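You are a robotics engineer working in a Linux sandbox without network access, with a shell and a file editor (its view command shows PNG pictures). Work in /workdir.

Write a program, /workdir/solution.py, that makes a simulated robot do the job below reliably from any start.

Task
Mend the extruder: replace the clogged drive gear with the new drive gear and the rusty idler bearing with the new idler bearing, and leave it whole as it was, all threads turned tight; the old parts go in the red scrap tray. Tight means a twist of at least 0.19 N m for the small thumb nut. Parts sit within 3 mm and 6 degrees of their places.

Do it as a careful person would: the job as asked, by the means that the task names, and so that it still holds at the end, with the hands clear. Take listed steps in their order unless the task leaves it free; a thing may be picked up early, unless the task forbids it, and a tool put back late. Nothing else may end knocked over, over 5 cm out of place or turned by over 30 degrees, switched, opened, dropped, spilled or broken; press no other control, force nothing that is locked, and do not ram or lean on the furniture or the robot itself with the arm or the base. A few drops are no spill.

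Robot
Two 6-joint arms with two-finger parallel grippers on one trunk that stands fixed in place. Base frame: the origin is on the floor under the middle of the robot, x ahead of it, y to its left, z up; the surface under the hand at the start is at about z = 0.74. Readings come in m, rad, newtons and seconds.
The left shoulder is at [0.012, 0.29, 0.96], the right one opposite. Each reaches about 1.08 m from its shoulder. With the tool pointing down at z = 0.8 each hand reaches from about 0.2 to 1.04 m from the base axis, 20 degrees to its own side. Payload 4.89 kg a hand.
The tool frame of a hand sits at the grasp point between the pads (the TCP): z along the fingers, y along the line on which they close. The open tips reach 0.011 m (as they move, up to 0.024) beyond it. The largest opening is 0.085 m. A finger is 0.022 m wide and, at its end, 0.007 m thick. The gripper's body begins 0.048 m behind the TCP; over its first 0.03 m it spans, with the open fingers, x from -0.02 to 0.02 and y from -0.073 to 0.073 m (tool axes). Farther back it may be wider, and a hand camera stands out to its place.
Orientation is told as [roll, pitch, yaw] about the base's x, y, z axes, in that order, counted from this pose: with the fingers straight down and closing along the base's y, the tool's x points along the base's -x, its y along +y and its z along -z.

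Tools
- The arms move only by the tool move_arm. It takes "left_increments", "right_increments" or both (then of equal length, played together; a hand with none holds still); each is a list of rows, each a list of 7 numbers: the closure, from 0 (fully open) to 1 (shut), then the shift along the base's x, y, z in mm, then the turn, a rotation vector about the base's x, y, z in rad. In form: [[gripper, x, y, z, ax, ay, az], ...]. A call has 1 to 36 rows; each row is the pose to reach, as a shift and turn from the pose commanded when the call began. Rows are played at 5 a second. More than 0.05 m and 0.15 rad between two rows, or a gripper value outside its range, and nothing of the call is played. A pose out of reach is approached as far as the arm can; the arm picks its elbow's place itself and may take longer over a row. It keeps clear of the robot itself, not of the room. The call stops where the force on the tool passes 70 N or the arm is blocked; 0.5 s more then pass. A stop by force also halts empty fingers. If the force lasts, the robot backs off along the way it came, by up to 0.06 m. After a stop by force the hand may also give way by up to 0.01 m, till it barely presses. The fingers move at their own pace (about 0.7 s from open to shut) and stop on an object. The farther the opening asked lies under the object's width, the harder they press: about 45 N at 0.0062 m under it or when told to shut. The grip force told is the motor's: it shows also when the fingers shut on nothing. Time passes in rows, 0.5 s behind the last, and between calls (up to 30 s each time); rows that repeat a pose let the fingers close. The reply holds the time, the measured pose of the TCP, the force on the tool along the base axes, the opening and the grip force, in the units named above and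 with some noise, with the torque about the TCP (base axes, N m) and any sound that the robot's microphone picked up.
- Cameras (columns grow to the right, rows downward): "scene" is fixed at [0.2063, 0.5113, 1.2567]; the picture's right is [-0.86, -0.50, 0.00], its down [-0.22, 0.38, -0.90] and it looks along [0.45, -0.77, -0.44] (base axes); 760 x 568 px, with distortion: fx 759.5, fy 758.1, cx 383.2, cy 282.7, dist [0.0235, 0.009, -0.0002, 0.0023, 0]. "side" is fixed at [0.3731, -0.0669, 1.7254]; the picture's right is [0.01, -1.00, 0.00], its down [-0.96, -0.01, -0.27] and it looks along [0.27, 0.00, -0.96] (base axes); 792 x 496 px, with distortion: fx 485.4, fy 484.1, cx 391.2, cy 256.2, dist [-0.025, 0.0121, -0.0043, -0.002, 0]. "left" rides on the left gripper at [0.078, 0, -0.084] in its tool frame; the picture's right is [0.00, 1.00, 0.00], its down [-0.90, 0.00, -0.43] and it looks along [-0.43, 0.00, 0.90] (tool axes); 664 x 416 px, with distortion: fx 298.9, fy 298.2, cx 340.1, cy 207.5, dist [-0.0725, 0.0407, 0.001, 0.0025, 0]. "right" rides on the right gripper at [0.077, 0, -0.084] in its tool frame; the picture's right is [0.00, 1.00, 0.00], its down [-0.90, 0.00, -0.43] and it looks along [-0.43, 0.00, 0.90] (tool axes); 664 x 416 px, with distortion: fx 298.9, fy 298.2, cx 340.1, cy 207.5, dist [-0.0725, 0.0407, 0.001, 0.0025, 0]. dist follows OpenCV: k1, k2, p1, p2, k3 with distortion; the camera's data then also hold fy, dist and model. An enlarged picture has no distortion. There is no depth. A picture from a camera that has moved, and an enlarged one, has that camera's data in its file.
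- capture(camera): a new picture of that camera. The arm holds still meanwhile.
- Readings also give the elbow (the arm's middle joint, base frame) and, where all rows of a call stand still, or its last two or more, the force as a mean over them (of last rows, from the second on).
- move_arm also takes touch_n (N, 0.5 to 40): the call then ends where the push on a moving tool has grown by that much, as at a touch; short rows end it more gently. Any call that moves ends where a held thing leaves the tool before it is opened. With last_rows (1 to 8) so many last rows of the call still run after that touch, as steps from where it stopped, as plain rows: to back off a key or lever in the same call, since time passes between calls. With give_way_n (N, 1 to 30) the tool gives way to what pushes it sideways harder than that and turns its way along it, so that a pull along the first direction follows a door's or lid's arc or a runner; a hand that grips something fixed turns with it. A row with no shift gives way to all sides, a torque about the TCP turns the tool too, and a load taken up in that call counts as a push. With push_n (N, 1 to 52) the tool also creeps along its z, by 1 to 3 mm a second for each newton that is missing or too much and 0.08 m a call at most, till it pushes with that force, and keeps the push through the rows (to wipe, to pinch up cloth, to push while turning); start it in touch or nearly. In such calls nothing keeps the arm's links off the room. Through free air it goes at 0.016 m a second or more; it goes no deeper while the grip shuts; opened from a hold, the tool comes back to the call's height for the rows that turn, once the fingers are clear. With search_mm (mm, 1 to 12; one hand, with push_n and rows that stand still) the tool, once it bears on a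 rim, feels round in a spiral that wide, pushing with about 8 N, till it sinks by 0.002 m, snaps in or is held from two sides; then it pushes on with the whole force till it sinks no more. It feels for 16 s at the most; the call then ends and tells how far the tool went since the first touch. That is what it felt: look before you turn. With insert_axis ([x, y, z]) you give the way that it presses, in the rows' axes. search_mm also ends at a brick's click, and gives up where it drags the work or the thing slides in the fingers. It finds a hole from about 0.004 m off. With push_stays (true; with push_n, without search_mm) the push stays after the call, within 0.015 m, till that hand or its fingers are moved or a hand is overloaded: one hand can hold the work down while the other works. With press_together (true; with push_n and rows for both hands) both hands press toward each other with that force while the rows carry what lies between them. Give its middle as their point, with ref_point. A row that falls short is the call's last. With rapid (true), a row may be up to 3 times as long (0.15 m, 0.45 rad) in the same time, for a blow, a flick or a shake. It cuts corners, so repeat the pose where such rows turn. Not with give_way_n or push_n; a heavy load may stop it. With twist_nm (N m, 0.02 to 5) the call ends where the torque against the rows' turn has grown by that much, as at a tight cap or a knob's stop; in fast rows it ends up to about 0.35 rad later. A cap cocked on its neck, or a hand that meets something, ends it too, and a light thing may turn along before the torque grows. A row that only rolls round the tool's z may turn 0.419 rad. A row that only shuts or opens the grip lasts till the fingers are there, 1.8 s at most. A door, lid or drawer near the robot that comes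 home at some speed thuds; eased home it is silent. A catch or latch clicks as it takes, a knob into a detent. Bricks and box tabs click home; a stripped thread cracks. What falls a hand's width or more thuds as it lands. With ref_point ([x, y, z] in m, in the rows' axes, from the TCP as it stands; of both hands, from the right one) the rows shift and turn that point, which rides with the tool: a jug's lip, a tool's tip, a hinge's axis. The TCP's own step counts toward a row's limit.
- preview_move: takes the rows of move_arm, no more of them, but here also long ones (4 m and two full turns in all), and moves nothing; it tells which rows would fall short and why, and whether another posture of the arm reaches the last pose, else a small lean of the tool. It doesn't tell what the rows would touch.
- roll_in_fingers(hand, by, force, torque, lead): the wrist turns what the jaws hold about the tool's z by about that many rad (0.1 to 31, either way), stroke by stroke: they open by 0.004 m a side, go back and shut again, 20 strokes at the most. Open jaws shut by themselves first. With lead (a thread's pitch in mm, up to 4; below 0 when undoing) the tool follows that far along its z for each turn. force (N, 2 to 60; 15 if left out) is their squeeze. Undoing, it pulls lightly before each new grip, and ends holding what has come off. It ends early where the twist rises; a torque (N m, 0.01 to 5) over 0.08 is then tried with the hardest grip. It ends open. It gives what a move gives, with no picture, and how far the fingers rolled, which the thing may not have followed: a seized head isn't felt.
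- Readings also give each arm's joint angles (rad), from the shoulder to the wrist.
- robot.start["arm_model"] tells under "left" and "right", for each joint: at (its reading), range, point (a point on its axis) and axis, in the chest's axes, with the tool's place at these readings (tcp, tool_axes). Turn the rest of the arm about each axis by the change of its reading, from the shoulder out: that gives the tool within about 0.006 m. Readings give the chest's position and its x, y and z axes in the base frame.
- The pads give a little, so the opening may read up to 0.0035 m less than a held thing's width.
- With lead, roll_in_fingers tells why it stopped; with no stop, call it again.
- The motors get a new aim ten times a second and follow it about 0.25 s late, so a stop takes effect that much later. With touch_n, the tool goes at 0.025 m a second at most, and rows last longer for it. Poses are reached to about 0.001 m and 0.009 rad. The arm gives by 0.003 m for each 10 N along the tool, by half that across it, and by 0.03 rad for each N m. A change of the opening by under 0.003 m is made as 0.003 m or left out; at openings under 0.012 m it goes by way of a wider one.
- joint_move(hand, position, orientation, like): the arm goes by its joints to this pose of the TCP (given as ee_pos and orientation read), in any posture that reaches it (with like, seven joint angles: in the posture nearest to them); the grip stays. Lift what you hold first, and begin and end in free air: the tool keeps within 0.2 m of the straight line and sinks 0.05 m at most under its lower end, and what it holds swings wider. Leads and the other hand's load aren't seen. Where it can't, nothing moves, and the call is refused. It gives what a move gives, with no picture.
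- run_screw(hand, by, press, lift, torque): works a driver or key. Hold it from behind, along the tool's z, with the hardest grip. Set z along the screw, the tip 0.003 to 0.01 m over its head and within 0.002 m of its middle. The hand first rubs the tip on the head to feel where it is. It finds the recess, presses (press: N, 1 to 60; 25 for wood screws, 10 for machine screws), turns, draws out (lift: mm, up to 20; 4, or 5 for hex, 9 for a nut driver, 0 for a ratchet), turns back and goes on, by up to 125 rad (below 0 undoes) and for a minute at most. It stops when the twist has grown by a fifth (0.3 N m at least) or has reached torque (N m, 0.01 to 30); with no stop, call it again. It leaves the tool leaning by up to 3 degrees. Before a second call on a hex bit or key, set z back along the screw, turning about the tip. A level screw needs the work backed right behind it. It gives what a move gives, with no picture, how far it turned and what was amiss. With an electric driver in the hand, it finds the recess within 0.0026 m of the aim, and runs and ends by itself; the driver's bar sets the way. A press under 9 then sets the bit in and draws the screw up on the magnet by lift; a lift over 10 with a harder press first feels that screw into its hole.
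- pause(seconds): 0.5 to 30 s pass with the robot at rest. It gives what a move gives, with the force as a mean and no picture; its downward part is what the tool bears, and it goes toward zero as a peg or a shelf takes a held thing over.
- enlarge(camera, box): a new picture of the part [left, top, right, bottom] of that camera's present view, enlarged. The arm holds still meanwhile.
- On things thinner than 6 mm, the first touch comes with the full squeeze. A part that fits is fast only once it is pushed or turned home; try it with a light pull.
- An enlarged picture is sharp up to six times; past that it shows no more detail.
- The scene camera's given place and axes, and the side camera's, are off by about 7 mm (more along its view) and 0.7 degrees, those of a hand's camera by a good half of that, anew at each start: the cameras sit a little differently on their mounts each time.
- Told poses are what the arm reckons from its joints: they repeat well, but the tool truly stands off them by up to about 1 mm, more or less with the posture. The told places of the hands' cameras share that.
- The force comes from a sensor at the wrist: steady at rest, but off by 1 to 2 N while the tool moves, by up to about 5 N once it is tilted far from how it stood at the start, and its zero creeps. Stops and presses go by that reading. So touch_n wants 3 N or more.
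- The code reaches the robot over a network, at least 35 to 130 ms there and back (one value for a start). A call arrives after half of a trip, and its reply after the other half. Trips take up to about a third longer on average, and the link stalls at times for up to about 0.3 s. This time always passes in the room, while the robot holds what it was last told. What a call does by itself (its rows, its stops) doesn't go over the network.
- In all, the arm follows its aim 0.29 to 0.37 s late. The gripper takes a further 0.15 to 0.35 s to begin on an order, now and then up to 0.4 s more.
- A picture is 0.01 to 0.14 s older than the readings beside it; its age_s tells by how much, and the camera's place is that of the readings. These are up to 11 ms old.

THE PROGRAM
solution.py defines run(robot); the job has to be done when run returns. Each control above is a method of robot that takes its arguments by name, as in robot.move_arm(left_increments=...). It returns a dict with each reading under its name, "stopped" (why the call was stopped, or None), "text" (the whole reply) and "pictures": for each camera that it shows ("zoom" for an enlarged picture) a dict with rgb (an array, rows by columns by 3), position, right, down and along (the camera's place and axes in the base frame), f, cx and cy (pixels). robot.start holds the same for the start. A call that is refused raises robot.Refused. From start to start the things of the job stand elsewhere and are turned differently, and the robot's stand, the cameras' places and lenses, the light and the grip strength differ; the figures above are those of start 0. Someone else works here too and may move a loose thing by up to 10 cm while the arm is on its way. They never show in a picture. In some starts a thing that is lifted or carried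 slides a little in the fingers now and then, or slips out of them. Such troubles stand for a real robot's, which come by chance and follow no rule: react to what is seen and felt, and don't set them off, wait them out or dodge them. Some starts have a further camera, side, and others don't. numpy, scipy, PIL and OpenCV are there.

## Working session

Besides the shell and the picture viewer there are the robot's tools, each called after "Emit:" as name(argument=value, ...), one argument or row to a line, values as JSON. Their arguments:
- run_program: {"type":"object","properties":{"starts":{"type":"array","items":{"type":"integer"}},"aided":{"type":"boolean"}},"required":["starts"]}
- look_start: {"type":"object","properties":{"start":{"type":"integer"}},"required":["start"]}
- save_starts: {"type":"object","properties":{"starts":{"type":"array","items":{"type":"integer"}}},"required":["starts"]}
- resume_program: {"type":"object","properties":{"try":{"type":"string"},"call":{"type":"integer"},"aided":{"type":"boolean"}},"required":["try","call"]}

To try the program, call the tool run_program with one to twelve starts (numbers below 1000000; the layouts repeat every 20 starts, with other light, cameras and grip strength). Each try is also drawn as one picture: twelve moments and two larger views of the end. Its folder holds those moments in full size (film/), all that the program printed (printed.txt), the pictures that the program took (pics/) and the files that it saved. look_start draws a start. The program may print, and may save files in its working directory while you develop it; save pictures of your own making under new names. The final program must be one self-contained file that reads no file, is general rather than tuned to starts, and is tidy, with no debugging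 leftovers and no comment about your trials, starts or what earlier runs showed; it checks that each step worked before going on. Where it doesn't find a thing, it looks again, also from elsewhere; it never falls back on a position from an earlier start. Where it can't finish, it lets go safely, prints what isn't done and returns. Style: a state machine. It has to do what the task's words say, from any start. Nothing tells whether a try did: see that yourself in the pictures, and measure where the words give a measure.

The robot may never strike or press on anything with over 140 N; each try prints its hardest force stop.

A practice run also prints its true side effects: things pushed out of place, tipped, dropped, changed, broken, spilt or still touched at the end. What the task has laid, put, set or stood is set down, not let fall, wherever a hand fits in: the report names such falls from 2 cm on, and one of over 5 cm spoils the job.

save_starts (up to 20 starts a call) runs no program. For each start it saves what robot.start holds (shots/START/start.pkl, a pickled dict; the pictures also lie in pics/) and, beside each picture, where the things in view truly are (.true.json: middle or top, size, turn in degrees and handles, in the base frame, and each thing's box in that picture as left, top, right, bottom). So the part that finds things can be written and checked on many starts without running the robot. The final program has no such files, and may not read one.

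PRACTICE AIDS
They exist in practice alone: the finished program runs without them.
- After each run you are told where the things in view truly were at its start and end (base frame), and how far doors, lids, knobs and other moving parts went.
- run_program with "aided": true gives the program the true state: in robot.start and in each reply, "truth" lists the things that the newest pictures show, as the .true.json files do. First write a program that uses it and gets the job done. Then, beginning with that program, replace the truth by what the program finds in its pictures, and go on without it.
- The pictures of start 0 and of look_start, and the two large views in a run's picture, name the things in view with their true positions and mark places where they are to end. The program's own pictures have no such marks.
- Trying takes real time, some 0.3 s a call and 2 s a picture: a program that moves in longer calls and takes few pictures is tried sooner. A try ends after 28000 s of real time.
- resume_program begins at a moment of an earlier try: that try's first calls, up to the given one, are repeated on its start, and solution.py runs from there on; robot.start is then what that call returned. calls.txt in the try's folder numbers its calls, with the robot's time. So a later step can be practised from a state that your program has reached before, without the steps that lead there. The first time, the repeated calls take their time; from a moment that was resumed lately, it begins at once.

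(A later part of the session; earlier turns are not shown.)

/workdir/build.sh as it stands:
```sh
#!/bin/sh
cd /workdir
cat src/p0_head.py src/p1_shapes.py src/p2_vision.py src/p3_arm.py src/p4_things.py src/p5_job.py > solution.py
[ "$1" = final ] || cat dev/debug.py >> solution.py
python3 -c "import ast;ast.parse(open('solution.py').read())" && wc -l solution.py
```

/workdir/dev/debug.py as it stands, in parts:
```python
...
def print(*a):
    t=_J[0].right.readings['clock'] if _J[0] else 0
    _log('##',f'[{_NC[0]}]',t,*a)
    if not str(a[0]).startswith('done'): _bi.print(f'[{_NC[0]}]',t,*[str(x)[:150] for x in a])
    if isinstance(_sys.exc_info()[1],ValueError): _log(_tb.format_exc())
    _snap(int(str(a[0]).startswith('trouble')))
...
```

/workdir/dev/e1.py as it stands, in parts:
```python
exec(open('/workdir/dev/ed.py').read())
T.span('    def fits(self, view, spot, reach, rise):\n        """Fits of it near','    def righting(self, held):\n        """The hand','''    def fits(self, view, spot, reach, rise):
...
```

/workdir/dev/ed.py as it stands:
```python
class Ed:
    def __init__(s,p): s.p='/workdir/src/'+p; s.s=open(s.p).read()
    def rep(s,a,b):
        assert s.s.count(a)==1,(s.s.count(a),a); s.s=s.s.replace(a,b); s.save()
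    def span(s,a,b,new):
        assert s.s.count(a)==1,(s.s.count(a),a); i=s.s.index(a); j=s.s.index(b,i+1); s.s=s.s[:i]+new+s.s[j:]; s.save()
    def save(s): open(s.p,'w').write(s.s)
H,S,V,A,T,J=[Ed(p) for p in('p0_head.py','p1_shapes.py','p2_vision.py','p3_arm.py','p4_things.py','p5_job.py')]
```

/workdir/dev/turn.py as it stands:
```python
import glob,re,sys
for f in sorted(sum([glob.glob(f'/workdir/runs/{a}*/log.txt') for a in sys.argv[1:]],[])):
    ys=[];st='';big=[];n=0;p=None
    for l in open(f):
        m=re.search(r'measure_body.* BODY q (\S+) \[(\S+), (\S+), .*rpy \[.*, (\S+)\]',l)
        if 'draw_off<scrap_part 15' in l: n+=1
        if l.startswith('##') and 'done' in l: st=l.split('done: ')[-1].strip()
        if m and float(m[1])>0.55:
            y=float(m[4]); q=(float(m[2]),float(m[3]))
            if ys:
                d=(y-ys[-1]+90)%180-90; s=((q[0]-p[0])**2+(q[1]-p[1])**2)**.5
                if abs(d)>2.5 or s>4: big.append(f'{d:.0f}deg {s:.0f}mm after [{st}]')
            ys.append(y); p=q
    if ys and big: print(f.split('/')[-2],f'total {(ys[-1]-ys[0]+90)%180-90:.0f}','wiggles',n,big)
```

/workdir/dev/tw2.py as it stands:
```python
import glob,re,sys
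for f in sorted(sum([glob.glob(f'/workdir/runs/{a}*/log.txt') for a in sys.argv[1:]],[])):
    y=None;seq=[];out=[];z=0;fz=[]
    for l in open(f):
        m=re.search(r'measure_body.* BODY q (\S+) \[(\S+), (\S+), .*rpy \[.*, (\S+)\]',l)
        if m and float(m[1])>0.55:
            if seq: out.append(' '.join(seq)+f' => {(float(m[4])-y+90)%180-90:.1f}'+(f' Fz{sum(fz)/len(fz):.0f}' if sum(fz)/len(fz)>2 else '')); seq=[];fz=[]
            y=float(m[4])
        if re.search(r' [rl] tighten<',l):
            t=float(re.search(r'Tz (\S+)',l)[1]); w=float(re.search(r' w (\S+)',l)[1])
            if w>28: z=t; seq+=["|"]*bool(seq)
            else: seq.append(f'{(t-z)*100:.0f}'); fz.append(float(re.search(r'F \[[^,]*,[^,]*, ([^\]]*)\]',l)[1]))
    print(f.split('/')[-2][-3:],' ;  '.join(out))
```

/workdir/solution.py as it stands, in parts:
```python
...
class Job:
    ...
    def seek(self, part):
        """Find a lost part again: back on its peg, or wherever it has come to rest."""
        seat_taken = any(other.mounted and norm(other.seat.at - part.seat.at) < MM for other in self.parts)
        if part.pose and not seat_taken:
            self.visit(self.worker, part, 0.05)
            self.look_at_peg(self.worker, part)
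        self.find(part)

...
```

Emit:
run_program(
  starts=[345,346,347,348,349,350,351,352,353,354,355,357],
)

```text
start 345: the program ran to its end; ended at 888 s after 401 calls; force stops 0; side effects: none; picture: runs/042_start345/film.png
truly, at the start (base frame, m): extruder body middle [0.565, 0.036, 0.787], turned -107.0 degrees; new drive gear middle [0.672, 0.113, 0.747], turned 179.0 degrees; new idler bearing middle [0.66, 0.199, 0.749], turned 179.0 degrees; extruder cover middle [0.565, 0.036, 0.807], turned -107.0 degrees; small thumb nut middle [0.576, 0.071, 0.826], turned -107.0 degrees; small thumb nut middle [0.554, 0.0, 0.826], turned -107.0 degrees; clogged drive gear middle [0.568, 0.046, 0.801], turned -107.0 degrees; rusty idler bearing middle [0.562, 0.025, 0.801], turned -107.0 degrees; red scrap tray top [0.607, -0.213, 0.744], turned -83.0 degrees; extruder spares tray middle [0.641, 0.248, 0.744], turned -91.0 degrees; scrap tray middle [0.607, -0.213, 0.752], turned -83.0 degrees; leaflet middle [0.882, 0.022, 0.873], turned -94.0 degrees
truly, at the end (base frame, m): extruder body middle [0.567, 0.033, 0.787], turned -105.0 degrees; new drive gear middle [0.57, 0.044, 0.801], turned -42.0 degrees; new idler bearing middle [0.565, 0.023, 0.801], turned -106.0 degrees; extruder cover middle [0.568, 0.033, 0.807], turned -105.0 degrees; small thumb nut middle [0.577, 0.069, 0.826], turned 111.0 degrees; small thumb nut middle [0.557, -0.002, 0.826], turned 112.0 degrees; clogged drive gear middle [0.61, -0.235, 0.751], turned 180.0 degrees; rusty idler bearing middle [0.605, -0.191, 0.749], turned 179.0 degrees; red scrap tray top [0.608, -0.213, 0.744], turned -83.0 degrees; extruder spares tray middle [0.641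, 0.248, 0.744], turned -91.0 degrees; scrap tray middle [0.608, -0.213, 0.752], turned -83.0 degrees
[118] 283.7 trouble at 'take the cover off': the cover slipped out of the right hand
real 1227 cpu 33 pics 74

start 346: the program ran to its end; ended at 821 s after 386 calls; force stops 0; side effects: none; picture: runs/042_start346/film.png
truly, at the start (base frame, m): extruder body middle [0.474, 0.077, 0.787], turned -70.0 degrees; new drive gear middle [0.623, 0.112, 0.747], turned -5.0 degrees; new idler bearing middle [0.595, 0.393, 0.749], turned -38.0 degrees; extruder cover middle [0.474, 0.077, 0.807], turned -70.0 degrees; small thumb nut middle [0.461, 0.111, 0.826], turned -70.0 degrees; small thumb nut middle [0.487, 0.042, 0.826], turned -70.0 degrees; clogged drive gear middle [0.47, 0.087, 0.801], turned -70.0 degrees; rusty idler bearing middle [0.478, 0.066, 0.801], turned -70.0 degrees; red scrap tray top [0.569, -0.101, 0.744], turned -63.0 degrees; scrap tray middle [0.569, -0.101, 0.752], turned -63.0 degrees; extruder spares tray middle [0.568, 0.344, 0.744], turned -89.0 degrees; leaflet middle [0.793, 0.064, 0.873], turned -85.0 degrees
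truly, at the end (base frame, m): extruder body middle [0.472, 0.076, 0.787], turned -70.0 degrees; new drive gear middle [0.469, 0.087, 0.801], turned -76.0 degrees; new idler bearing middle [0.476, 0.066, 0.801], turned -107.0 degrees; extruder cover middle [0.472, 0.077, 0.807], turned -70.0 degrees; small thumb nut middle [0.46, 0.111, 0.826], turned -167.0 degrees; small thumb nut middle [0.485, 0.042, 0.826], turned 147.0 degrees; clogged drive gear middle [0.58, -0.12, 0.751], turned 0.0 degrees; rusty idler bearing middle [0.559, -0.081, 0.749], turned -1.0 degrees; red scrap tray top [0.569, -0.101, 0.744], turned -63.0 degrees; extruder spares tray middle [0.568, 0.344, 0.744], turned -89.0 degrees
real 1147 cpu 33 pics 76

start 347: the program ran to its end; ended at 869 s after 384 calls; force stops 0; side effects: none; picture: runs/042_start347/film.png
truly, at the start (base frame, m): extruder body middle [0.628, -0.01, 0.787], turned -51.0 degrees; new drive gear middle [0.658, 0.136, 0.747], turned -49.0 degrees; new idler bearing middle [0.48, 0.215, 0.745], turned 1.0 degrees; extruder cover middle [0.628, -0.01, 0.807], turned -51.0 degrees; small thumb nut middle [0.604, 0.019, 0.826], turned -51.0 degrees; small thumb nut middle [0.651, -0.038, 0.826], turned -51.0 degrees; clogged drive gear middle [0.621, -0.001, 0.801], turned -51.0 degrees; rusty idler bearing middle [0.635, -0.018, 0.801], turned -51.0 degrees; red scrap tray top [0.677, -0.21, 0.744], turned -90.0 degrees; extruder spares tray middle [0.658, 0.298, 0.744], turned -92.0 degrees; scrap tray middle [0.677, -0.21, 0.752], turned -90.0 degrees; leaflet middle [0.881, 0.058, 0.873], turned -93.0 degrees
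truly, at the end (base frame, m): extruder body middle [0.629, -0.009, 0.787], turned -51.0 degrees; new drive gear middle [0.622, -0.001, 0.801], turned -103.0 degrees; new idler bearing middle [0.637, -0.018, 0.801], turned -49.0 degrees; extruder cover middle [0.63, -0.009, 0.807], turned -50.0 degrees; small thumb nut middle [0.606, 0.019, 0.826], turned -104.0 degrees; small thumb nut middle [0.653, -0.038, 0.826], turned -151.0 degrees; clogged drive gear middle [0.678, -0.233, 0.751], turned 0.0 degrees; rusty idler bearing middle [0.678, -0.188, 0.749], turned 1.0 degrees; red scrap tray top [0.677, -0.21, 0.744], turned -90.0 degrees; extruder spares tray middle [0.658, 0.298, 0.744], turned -92.0 degrees
real 1197 cpu 24 pics 70

start 348: the program ran to its end; ended at 841 s after 388 calls; force stops 0; side effects: none; picture: runs/042_start348/film.png
truly, at the start (base frame, m): extruder body middle [0.562, 0.012, 0.787], turned -120.0 degrees; new drive gear middle [0.723, 0.006, 0.747], turned 169.0 degrees; new idler bearing middle [0.622, -0.1, 0.745], turned -160.0 degrees; extruder cover middle [0.562, 0.012, 0.807], turned -120.0 degrees; small thumb nut middle [0.581, 0.044, 0.826], turned -120.0 degrees; small thumb nut middle [0.544, -0.02, 0.826], turned -120.0 degrees; clogged drive gear middle [0.568, 0.022, 0.801], turned -120.0 degrees; rusty idler bearing middle [0.557, 0.003, 0.801], turned -120.0 degrees; red scrap tray top [0.652, -0.274, 0.744], turned -89.0 degrees; scrap tray middle [0.652, -0.274, 0.752], turned -89.0 degrees; extruder spares tray middle [0.677, 0.266, 0.744], turned -109.0 degrees
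truly, at the end (base frame, m): extruder body middle [0.563, 0.01, 0.787], turned -118.0 degrees; new drive gear middle [0.568, 0.02, 0.801], turned -128.0 degrees; new idler bearing middle [0.558, 0.001, 0.801], turned -99.0 degrees; extruder cover middle [0.563, 0.01, 0.807], turned -118.0 degrees; small thumb nut middle [0.58, 0.043, 0.826], turned 102.0 degrees; small thumb nut middle [0.546, -0.023, 0.826], turned 141.0 degrees; clogged drive gear middle [0.617, -0.259, 0.751], turned 5.0 degrees; rusty idler bearing middle [0.652, -0.296, 0.749], turned -180.0 degrees; red scrap tray top [0.652, -0.274, 0.744], turned -89.0 degrees; scrap tray middle [0.652, -0.274, 0.752], turned -89.0 degrees; extruder spares tray middle [0.677, 0.266, 0.744], turned -109.0 degrees
[139] 316.4 trouble at 'scrap the clogged gear': the clogged gear slipped out of the right hand
real 1153 cpu 26 pics 73

start 349: the program ran to its end; ended at 817 s after 390 calls; force stops 0; side effects: none; picture: runs/042_start349/film.png
truly, at the start (base frame, m): extruder body middle [0.634, 0.015, 0.787], turned -140.0 degrees; new drive gear middle [0.626, 0.23, 0.751], turned -22.0 degrees; new idler bearing middle [0.463, 0.048, 0.745], turned -83.0 degrees; extruder cover middle [0.634, 0.015, 0.807], turned -140.0 degrees; small thumb nut middle [0.662, 0.039, 0.826], turned -140.0 degrees; small thumb nut middle [0.606, -0.009, 0.826], turned -140.0 degrees; clogged drive gear middle [0.642, 0.022, 0.801], turned -140.0 degrees; rusty idler bearing middle [0.625, 0.008, 0.801], turned -140.0 degrees; red scrap tray top [0.66, -0.27, 0.744], turned -99.0 degrees; extruder spares tray middle [0.688, 0.247, 0.744], turned -77.0 degrees; scrap tray middle [0.66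, -0.27, 0.752], turned -99.0 degrees
truly, at the end (base frame, m): extruder body middle [0.635, 0.015, 0.787], turned -138.0 degrees; new drive gear middle [0.643, 0.023, 0.801], turned 19.0 degrees; new idler bearing middle [0.627, 0.008, 0.801], turned -41.0 degrees; extruder cover middle [0.635, 0.016, 0.807], turned -138.0 degrees; small thumb nut middle [0.662, 0.04, 0.826], turned 78.0 degrees; small thumb nut middle [0.607, -0.009, 0.826], turned 76.0 degrees; clogged drive gear middle [0.656, -0.292, 0.751], turned -180.0 degrees; rusty idler bearing middle [0.663, -0.248, 0.749], turned -180.0 degrees; red scrap tray top [0.66, -0.27, 0.744], turned -99.0 degrees; scrap tray middle [0.66, -0.27, 0.752], turned -99.0 degrees; extruder spares tray middle [0.688, 0.247, 0.744], turned -77.0 degrees
real 1164 cpu 26 pics 70

start 350: the program ran to its end; ended at 883 s after 424 calls; force stops 0; side effects: none; picture: runs/042_start350/film.png
truly, at the start (base frame, m): extruder body middle [0.602, -0.018, 0.787], turned -106.0 degrees; new drive gear middle [0.491, -0.138, 0.747], turned 64.0 degrees; new idler bearing middle [0.508, -0.024, 0.745], turned -97.0 degrees; extruder cover middle [0.602, -0.018, 0.807], turned -106.0 degrees; small thumb nut middle [0.612, 0.018, 0.826], turned -106.0 degrees; small thumb nut middle [0.591, -0.053, 0.826], turned -106.0 degrees; clogged drive gear middle [0.605, -0.007, 0.801], turned -106.0 degrees; rusty idler bearing middle [0.599, -0.028, 0.801], turned -106.0 degrees; red scrap tray top [0.58, -0.292, 0.744], turned -108.0 degrees; scrap tray middle [0.58, -0.292, 0.752], turned -108.0 degrees; leaflet middle [0.824, -0.085, 0.873], turned -84.0 degrees; extruder spares tray middle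 [0.593, 0.207, 0.744], turned -99.0 degrees
truly, at the end (base frame, m): extruder body middle [0.599, -0.021, 0.787], turned -105.0 degrees; new drive gear middle [0.602, -0.01, 0.801], turned 141.0 degrees; new idler bearing middle [0.597, -0.031, 0.801], turned -23.0 degrees; extruder cover middle [0.6, -0.021, 0.807], turned -105.0 degrees; small thumb nut middle [0.609, 0.015, 0.826], turned 117.0 degrees; small thumb nut middle [0.59, -0.056, 0.826], turned 155.0 degrees; clogged drive gear middle [0.573, -0.312, 0.751], turned -180.0 degrees; rusty idler bearing middle [0.588, -0.271, 0.749], turned 178.0 degrees; red scrap tray top [0.58, -0.292, 0.744], turned -108.0 degrees; scrap tray middle [0.58, -0.292, 0.752], turned -108.0 degrees; extruder spares tray middle [0.593, 0.207, 0.744], turned -99.0 degrees
[82] 176.4 trouble at 'take the first thumb nut off': the first thumb nut slipped out of the right hand
[196] 423.9 trouble at 'scrap the rusty bearing': the rusty bearing slipped out of the right hand
real 1238 cpu 35 pics 85

start 351: the program ran to its end; ended at 843 s after 395 calls; force stops 0; side effects: none; picture: runs/042_start351/film.png
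truly, at the start (base frame, m): extruder body middle [0.599, 0.08, 0.787], turned -98.0 degrees; new drive gear middle [0.73, -0.064, 0.747], turned -64.0 degrees; new idler bearing middle [0.489, 0.118, 0.745], turned -50.0 degrees; extruder cover middle [0.599, 0.08, 0.807], turned -98.0 degrees; small thumb nut middle [0.604, 0.117, 0.826], turned -98.0 degrees; small thumb nut middle [0.594, 0.044, 0.826], turned -98.0 degrees; clogged drive gear middle [0.601, 0.091, 0.801], turned -98.0 degrees; rusty idler bearing middle [0.598, 0.07, 0.801], turned -98.0 degrees; red scrap tray top [0.677, -0.222, 0.744], turned -89.0 degrees; extruder spares tray middle [0.695, 0.321, 0.744], turned -103.0 degrees; scrap tray middle [0.677, -0.222, 0.752], turned -89.0 degrees
truly, at the end (base frame, m): extruder body middle [0.599, 0.078, 0.787], turned -97.0 degrees; new drive gear middle [0.6, 0.089, 0.801], turned 16.0 degrees; new idler bearing middle [0.598, 0.067, 0.801], turned 32.0 degrees; extruder cover middle [0.598, 0.078, 0.807], turned -97.0 degrees; small thumb nut middle [0.604, 0.115, 0.826], turned 122.0 degrees; small thumb nut middle [0.594, 0.041, 0.826], turned 162.0 degrees; clogged drive gear middle [0.678, -0.244, 0.751], turned -179.0 degrees; rusty idler bearing middle [0.678, -0.2, 0.749], turned -180.0 degrees; red scrap tray top [0.677, -0.222, 0.744], turned -89.0 degrees; extruder spares tray middle [0.695, 0.321, 0.744], turned -103.0 degrees; scrap tray middle [0.677, -0.222, 0.752], turned -89.0 degrees
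real 1209 cpu 37 pics 76

start 352: the program ran to its end; ended at 866 s after 397 calls; force stops 0; side effects: none; picture: runs/042_start352/film.png
truly, at the start (base frame, m): extruder body middle [0.66, -0.058, 0.787], turned -74.0 degrees; new drive gear middle [0.71, 0.05, 0.747], turned 77.0 degrees; new idler bearing middle [0.651, 0.365, 0.749], turned -167.0 degrees; extruder cover middle [0.66, -0.058, 0.807], turned -74.0 degrees; small thumb nut middle [0.65, -0.023, 0.826], turned -74.0 degrees; small thumb nut middle [0.67, -0.094, 0.826], turned -74.0 degrees; clogged drive gear middle [0.657, -0.048, 0.801], turned -74.0 degrees; rusty idler bearing middle [0.663, -0.069, 0.801], turned -74.0 degrees; red scrap tray top [0.712, -0.268, 0.744], turned -90.0 degrees; scrap tray middle [0.712, -0.268, 0.752], turned -90.0 degrees; extruder spares tray middle [0.65, 0.276, 0.744], turned -110.0 degrees
truly, at the end (base frame, m): extruder body middle [0.655, -0.061, 0.787], turned -72.0 degrees; new drive gear middle [0.651, -0.05, 0.801], turned 8.0 degrees; new idler bearing middle [0.658, -0.071, 0.801], turned 122.0 degrees; extruder cover middle [0.655, -0.061, 0.807], turned -72.0 degrees; small thumb nut middle [0.643, -0.026, 0.826], turned 117.0 degrees; small thumb nut middle [0.666, -0.096, 0.826], turned -176.0 degrees; clogged drive gear middle [0.712, -0.29, 0.751], turned 179.0 degrees; rusty idler bearing middle [0.713, -0.246, 0.749], turned -1.0 degrees; red scrap tray top [0.712, -0.268, 0.744], turned -90.0 degrees; extruder spares tray middle [0.65, 0.276, 0.744], turned -110.0 degrees; scrap tray middle [0.712, -0.268, 0.752], turned -90.0 degrees
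real 1191 cpu 31 pics 75

start 353: the program ran to its end; ended at 856 s after 393 calls; force stops 0; side effects: none; picture: runs/042_start353/film.png
truly, at the start (base frame, m): extruder body middle [0.649, -0.019, 0.787], turned -62.0 degrees; new drive gear middle [0.588, 0.256, 0.751], turned -149.0 degrees; new idler bearing middle [0.729, 0.113, 0.745], turned -176.0 degrees; extruder cover middle [0.649, -0.019, 0.807], turned -62.0 degrees; small thumb nut middle [0.631, 0.014, 0.826], turned -62.0 degrees; small thumb nut middle [0.666, -0.052, 0.826], turned -62.0 degrees; clogged drive gear middle [0.643, -0.009, 0.801], turned -62.0 degrees; rusty idler bearing middle [0.654, -0.029, 0.801], turned -62.0 degrees; red scrap tray top [0.675, -0.216, 0.744], turned -112.0 degrees; scrap tray middle [0.675, -0.216, 0.752], turned -112.0 degrees; extruder spares tray middle [0.644, 0.273, 0.744], turned -95.0 degrees; leaflet middle [0.913, 0.015, 0.873], turned -93.0 degrees
truly, at the end (base frame, m): extruder body middle [0.647, -0.02, 0.787], turned -63.0 degrees; new drive gear middle [0.642, -0.01, 0.801], turned 150.0 degrees; new idler bearing middle [0.652, -0.03, 0.801], turned 121.0 degrees; extruder cover middle [0.648, -0.02, 0.807], turned -63.0 degrees; small thumb nut middle [0.631, 0.013, 0.826], turned -159.0 degrees; small thumb nut middle [0.664, -0.053, 0.826], turned -164.0 degrees; clogged drive gear middle [0.666, -0.236, 0.751], turned 0.0 degrees; rusty idler bearing middle [0.683, -0.195, 0.749], turned 0.0 degrees; red scrap tray top [0.675, -0.216, 0.744], turned -112.0 degrees; extruder spares tray middle [0.644, 0.273, 0.744], turned -95.0 degrees; scrap tray middle [0.675, -0.216, 0.752], turned -112.0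 degrees
real 1162 cpu 25 pics 70

start 354: the program ran to its end; ended at 861 s after 417 calls; force stops 0; side effects: none; picture: runs/042_start354/film.png
truly, at the start (base frame, m): extruder body middle [0.575, 0.081, 0.787], turned -105.0 degrees; new drive gear middle [0.455, 0.262, 0.747], turned 68.0 degrees; new idler bearing middle [0.7, 0.036, 0.745], turned 116.0 degrees; extruder cover middle [0.575, 0.081, 0.807], turned -105.0 degrees; small thumb nut middle [0.585, 0.117, 0.826], turned -105.0 degrees; small thumb nut middle [0.566, 0.045, 0.826], turned -105.0 degrees; clogged drive gear middle [0.578, 0.092, 0.801], turned -105.0 degrees; rusty idler bearing middle [0.573, 0.07, 0.801], turned -105.0 degrees; red scrap tray top [0.606, -0.137, 0.744], turned -112.0 degrees; extruder spares tray middle [0.636, 0.304, 0.744], turned -92.0 degrees; scrap tray middle [0.606, -0.137, 0.752], turned -112.0 degrees; leaflet middle [0.888, 0.088, 0.873], turned -92.0 degrees
truly, at the end (base frame, m): extruder body middle [0.574, 0.081, 0.787], turned -105.0 degrees; new drive gear middle [0.577, 0.091, 0.801], turned 143.0 degrees; new idler bearing middle [0.571, 0.07, 0.801], turned -170.0 degrees; extruder cover middle [0.574, 0.081, 0.807], turned -105.0 degrees; small thumb nut middle [0.584, 0.117, 0.826], turned 161.0 degrees; small thumb nut middle [0.564, 0.045, 0.826], turned 111.0 degrees; clogged drive gear middle [0.598, -0.157, 0.751], turned 178.0 degrees; rusty idler bearing middle [0.615, -0.117, 0.749], turned 179.0 degrees; red scrap tray top [0.606, -0.137, 0.744], turned -112.0 degrees; extruder spares tray middle [0.636, 0.304, 0.744], turned -92.0 degrees
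[324] 684.9 trouble at 'tighten the second thumb nut': the second thumb nut is not where it was
real 1220 cpu 45 pics 84

start 355: the program ran to its end; ended at 875 s after 393 calls; force stops 0; side effects: none; picture: runs/042_start355/film.png
truly, at the start (base frame, m): extruder body middle [0.605, -0.113, 0.787], turned -97.0 degrees; new drive gear middle [0.754, 0.057, 0.747], turned 49.0 degrees; new idler bearing middle [0.497, 0.015, 0.745], turned 57.0 degrees; extruder cover middle [0.605, -0.113, 0.807], turned -97.0 degrees; small thumb nut middle [0.61, -0.076, 0.826], turned -97.0 degrees; small thumb nut middle [0.6, -0.15, 0.826], turned -97.0 degrees; clogged drive gear middle [0.607, -0.102, 0.801], turned -97.0 degrees; rusty idler bearing middle [0.604, -0.124, 0.801], turned -97.0 degrees; red scrap tray top [0.746, -0.274, 0.744], turned -84.0 degrees; extruder spares tray middle [0.725, 0.19, 0.744], turned -90.0 degrees; scrap tray middle [0.746, -0.274, 0.752], turned -84.0 degrees
truly, at the end (base frame, m): extruder body middle [0.603, -0.113, 0.787], turned -98.0 degrees; new drive gear middle [0.605, -0.102, 0.801], turned 14.0 degrees; new idler bearing middle [0.602, -0.124, 0.801], turned 139.0 degrees; extruder cover middle [0.603, -0.113, 0.807], turned -98.0 degrees; small thumb nut middle [0.608, -0.076, 0.826], turned 119.0 degrees; small thumb nut middle [0.598, -0.15, 0.826], turned 164.0 degrees; clogged drive gear middle [0.749, -0.296, 0.751], turned 180.0 degrees; rusty idler bearing middle [0.745, -0.253, 0.749], turned 180.0 degrees; red scrap tray top [0.746, -0.274, 0.744], turned -84.0 degrees
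real 1191 cpu 22 pics 70

start 357: the program ran to its end; ended at 875 s after 405 calls; force stops 0; side effects: none; picture: runs/042_start357/film.png
truly, at the start (base frame, m): extruder body middle [0.583, -0.156, 0.787], turned -61.0 degrees; new drive gear middle [0.768, -0.189, 0.747], turned 74.0 degrees; new idler bearing middle [0.724, -0.024, 0.745], turned 142.0 degrees; extruder cover middle [0.583, -0.156, 0.807], turned -61.0 degrees; small thumb nut middle [0.565, -0.124, 0.826], turned -61.0 degrees; small thumb nut middle [0.601, -0.189, 0.826], turned -61.0 degrees; clogged drive gear middle [0.578, -0.147, 0.801], turned -61.0 degrees; rusty idler bearing middle [0.589, -0.166, 0.801], turned -61.0 degrees; red scrap tray top [0.702, -0.359, 0.744], turned -94.0 degrees; extruder spares tray middle [0.693, 0.164, 0.744], turned -82.0 degrees; scrap tray middle [0.702, -0.359, 0.752], turned -94.0 degrees
truly, at the end (base frame, m): extruder body middle [0.584, -0.156, 0.787], turned -61.0 degrees; new drive gear middle [0.579, -0.147, 0.801], turned 11.0 degrees; new idler bearing middle [0.589, -0.166, 0.801], turned 81.0 degrees; extruder cover middle [0.584, -0.156, 0.807], turned -61.0 degrees; small thumb nut middle [0.566, -0.124, 0.826], turned -114.0 degrees; small thumb nut middle [0.602, -0.189, 0.826], turned 154.0 degrees; clogged drive gear middle [0.7, -0.381, 0.751], turned 0.0 degrees; rusty idler bearing middle [0.703, -0.338, 0.749], turned 0.0 degrees; red scrap tray top [0.702, -0.359, 0.744], turned -94.0 degrees; scrap tray middle [0.702, -0.359, 0.752], turned -94.0 degrees
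real 1276 cpu 41 pics 75
```

```bash
cd /workdir; cp -r src /tmp/src_v042; python3 dev/tw2.py 042; python3 dev/turn.py 042 | cut -c1-200; grep -c "NOT DONE" runs/042*/log.txt | tr '\n' ' '; echo; grep -E "draw_off<take_cover|close_on<take_cover|^\[11[4-8]\]" runs/042_start345/log.txt | sed -E 's/\{[^}]*\}//; s/e \[[^]]*\] //' | cut -c1-200 | head -12
```

```text
345 0 33 | => 0.5 Fz9 ;  -1 16 20 30 34 | => -0.5 Fz8 ;  9 40 | => -0.1 Fz7
346 3 34 | => -0.4 Fz7 ;  1 26 28 32 | => 0.3 Fz7 ;  6 36 | => 0.0 Fz7
347 -4 24 32 36 | => 0.0 Fz6 ;  -3 32 | => -0.5 Fz7 ;  -10 22 29 31 | => 0.0 Fz6
348 7 34 | => 0.9 Fz10 ;  6 27 27 33 | => 0.0 Fz7 ;  -1 34 | => 0.0 Fz8
349 3 28 39 | => 0.0 Fz7 ;  3 8 17 22 24 28 26 30 35 | => 1.0 Fz6 ;  1 28 34 | => -0.3 Fz8
350 -1 7 13 12 19 28 27 36 | => 0.3 Fz7 ;  1 19 27 29 24 30 34 | => -0.2 Fz8 ;  2 31 | => 0.1 Fz9
351 -5 4 10 14 19 22 24 35 36 | => -0.3 Fz10 ;  1 -1 3 4 11 15 15 24 28 29 33 | => 0.1 Fz7 ;  2 34 | => 0.2 Fz7
352 -15 40 | => -0.7 Fz9 ;  4 9 16 19 22 34 40 | => 0.3 Fz6 ;  9 37 | => -0.1 Fz6
353 1 37 | => -0.5 Fz9 ;  -2 5 5 7 18 26 28 31 | => 0.2 Fz6 ;  -4 39 | => -0.1 Fz6
354 -3 29 33 | => -0.1 Fz9 ;  0 21 18 25 25 25 25 31 33 | => 0.0 Fz6 ;  6 32 | => 0.0 Fz6
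355 -4 10 15 18 27 27 32 | => -0.4 Fz8 ;  -5 22 32 34 | => 0.5 Fz8 ;  2 31 | => 0.0 Fz8
357 0 23 36 30 28 23 25 32 22 33 33 | => -0.1 Fz6 ;  6 23 29 32 | => -0.2 Fz8 ;  2 33 | => 0.1 Fz8
runs/042_start345/log.txt:0 runs/042_start346/log.txt:0 runs/042_start347/log.txt:0 runs/042_start348/log.txt:0 runs/042_start349/log.txt:0 runs/042_start350/log.txt:0 runs/042_start351/log.txt:0 runs/042_start352/log.txt:0 runs/042_start353/log.txt:0 runs/042_start354/log.txt:0 runs/042_start355/log.txt:0 runs/042_start357/log.txt:0 
[111] 269.1 r tare<close_on<take_cover_off 3  p [566.0, 35.1, 853.2] o [-0.003, 0.002, 1.292] F [0.2, 0.6, 0.3] Tz -0.02 w 44.9 0.1  
[112] 271.3 r feel<close_on<take_cover_off 7  p [566.0, 34.8, 833.2] o [-0.003, 0.002, 1.292] F [0.3, 1.0, 0.3] Tz -0.01 w 44.9 0.1  
[113] 272.6 r set_fingers<close_on<take_cover_off 1  p [565.9, 34.9, 833.2] o [-0.003, 0.002, 1.292] F [0.1, 1.0, 0.4] Tz -0.02 w 32.0 37.8  
[114] 274.0 r draw_off<take_cover_off 3  p [565.9, 35.2, 834.2] o [-0.003, 0.002, 1.292] F [0.3, 1.0, -0.0] Tz -0.03 w 32.0 38.0  
[115] 275.4 r draw_off<take_cover_off 3  p [566.0, 35.0, 836.2] o [-0.003, 0.002, 1.292] F [0.2, 0.9, -0.3] Tz -0.01 w 32.0 37.5  
[116] 276.8 r draw_off<take_cover_off 3  p [565.7, 35.1, 837.8] o [-0.003, 0.002, 1.292] F [0.4, 0.7, -0.3] Tz -0.02 w 32.0 37.3  
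[117] 280.9 r feel<draw_off<take_cover_off 17  p [565.5, 34.9, 879.2] o [-0.003, 0.002, 1.292] F [0.4, 0.6, 0.1] Tz -0.03 w 32.0 37.4  
[118] 283.7 r move<travel<go 12  p [424.8, 129.5, 823.9] o [-0.001, 0.0, 1.292] F [0.2, 1.0, 0.0] Tz 0.0 w 0.0 29.0 stopped in row 12 (right hand): the held thing left the tool; the commanded pose is 
```

```bash
cd /workdir; python3 - <<'E'
import cv2,glob
fs=sorted(glob.glob('runs/042_start345/pics/*.png')); print(fs[:10])
im=cv2.imread([f for f in fs if 'right' in f and '000_' not in f][0]); print(im.shape)
cv2.imwrite('dev/a.png',cv2.resize(im[:230,100:560],None,fx=2.5,fy=2.5,interpolation=cv2.INTER_CUBIC))
E
```

```text
['runs/042_start345/pics/000_left.png', 'runs/042_start345/pics/000_right.png', 'runs/042_start345/pics/000_scene.png', 'runs/042_start345/pics/000_side.png', 'runs/042_start345/pics/006_left.png', 'runs/042_start345/pics/010_right.png', 'runs/042_start345/pics/012_right.png', 'runs/042_start345/pics/014_right.png', 'runs/042_start345/pics/017_right.png', 'runs/042_start345/pics/018_zoom.png']
(416, 664, 3)
```

View /workdir/dev/a.png

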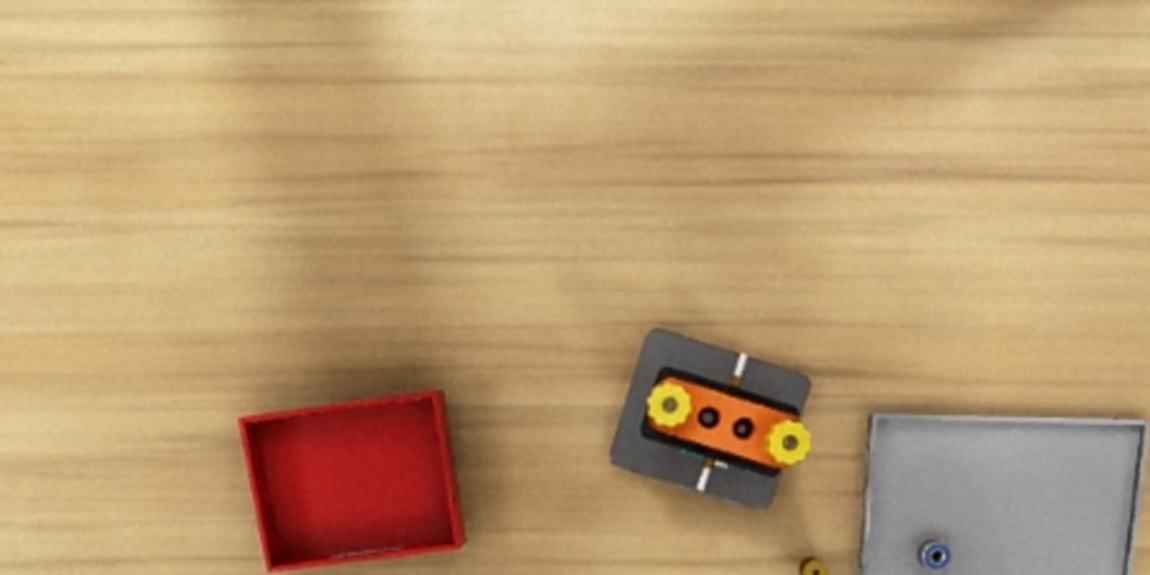

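```bash
cd /workdir; python3 - <<'E'
import cv2,numpy as np
a=cv2.imread('runs/042_start345/pics/000_right.png'); b=cv2.imread('runs/042_start345/pics/012_right.png'); c=cv2.imread('runs/042_start345/pics/000_side.png')
print(c.shape)
cv2.imwrite('dev/a.png',np.vstack([cv2.resize(b[::-1,::-1][:200,130:530],None,fx=3,fy=3,interpolation=cv2.INTER_CUBIC),cv2.resize(c[60:260,200:600],None,fx=3,fy=3,interpolation=cv2.INTER_CUBIC)]))
E
```

```text
(496, 792, 3)
```

View /workdir/dev/a.png

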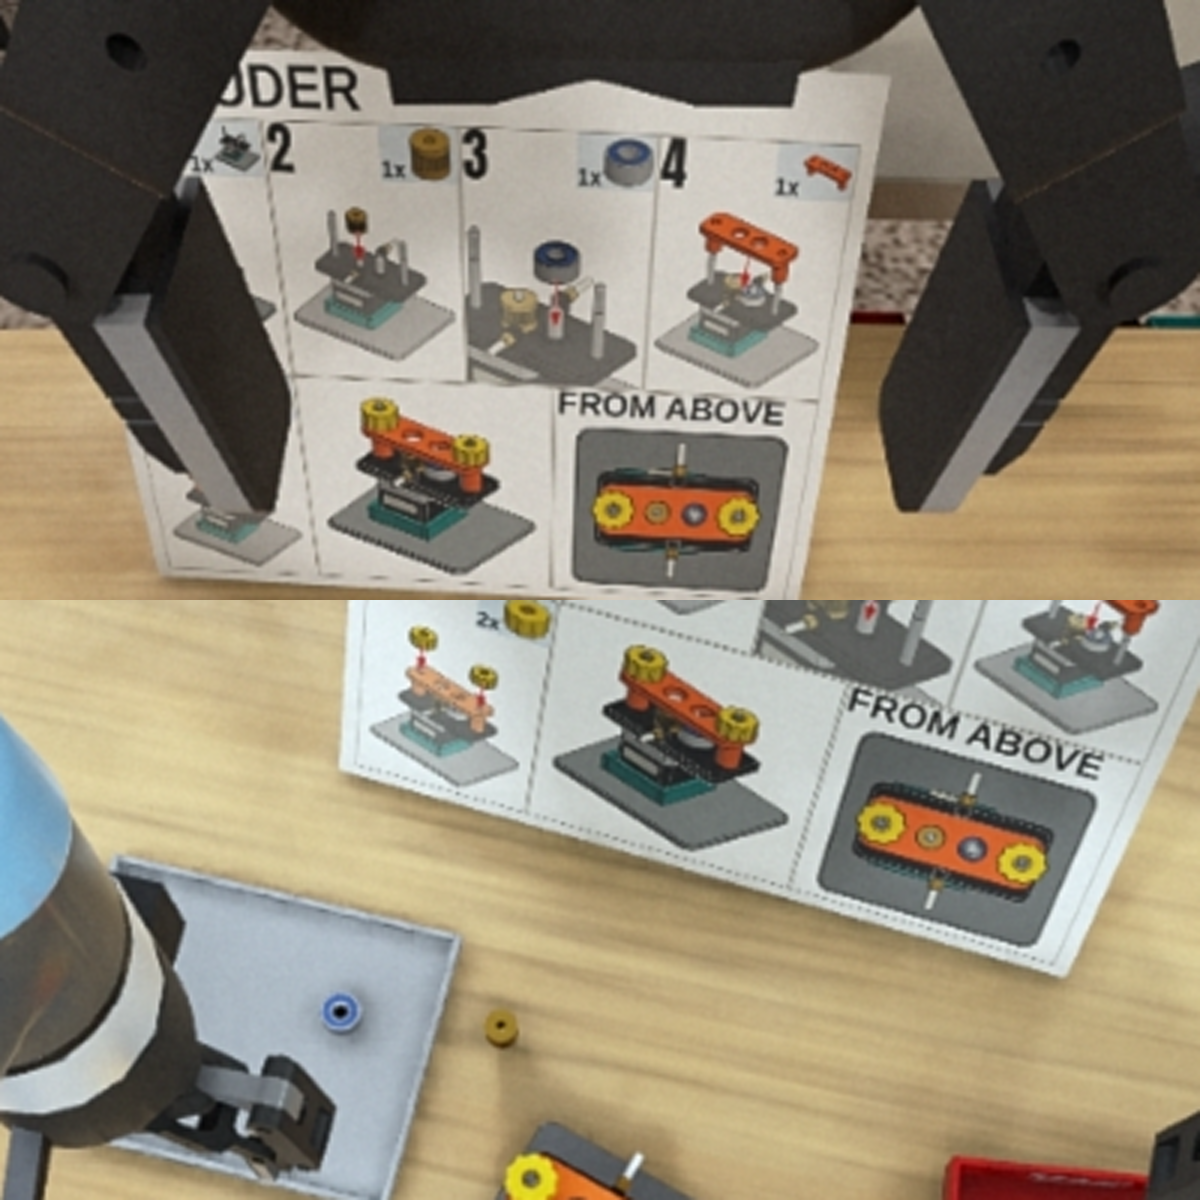

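```bash
cd /workdir; cat > /tmp/e.py <<'E'
exec(open('/workdir/dev/ed.py').read())
J.rep('        if part.pose and not seat_taken:\n','        if not seat_taken:\n')
E
python3 /tmp/e.py; ./build.sh final; python3 dev/names.py | grep -v "unused local"; python3 -m py_compile solution.py && echo ok; grep -nE "open\(|pickle|truth|debug|_log|start [0-9]|trial|TODO|import " solution.py; grep -n "print(" solution.py; grep -nE "^\s*#" solution.py | grep -v -- "----" | cut -c1-150; tail -4 solution.py; md5sum solution.py; cp solution.py /tmp/final_a.py
```

```text
1822 solution.py
unused globals set()
unused attrs {'PITCH'}
unknown attrs {'half_x', 'y', 'corner', 'x', 'half_y', 'low', 'high', '_replace'}
long []
ok
8:from collections import namedtuple
9:from copy import copy
10:from itertools import islice, product
12:import cv2
13:import numpy as np
14:from scipy.spatial.transform import Rotation
1044:                print(f"done: {name}")
1049:            print(f"NOT DONE: {name}")
1056:            print(f"trouble at '{name}': {trouble}")
22:# Poses
106:# Shapes.  Each thing is a set of upright prisms, in a frame at its foot.
252:# The extruder's x runs from the drive gear's end to the idler bearing's end.
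283:# The leaflet leans back: its x runs up the sheet from the middle of its foot.
310:# Pictures, and fitting shapes to their edges
316:# How a thing looks from afar: a patch of this size at this height, in one of
317:# these tints.  `light` weighs lightness; past `limit` a tint is just "another".
626:# An arm with its gripper and camera
823:# The things on the table
826:# A way to take a part: the hand's pose, the part's width between the pads, how much room (as a
827:# length) it would have to gain to be preferred, and by how much the closing pads will roll the part.
974:# The job


def run(robot):
    Job(robot).run()
93b5058f58b0ffac34d38dae6ab0e024  solution.py
```

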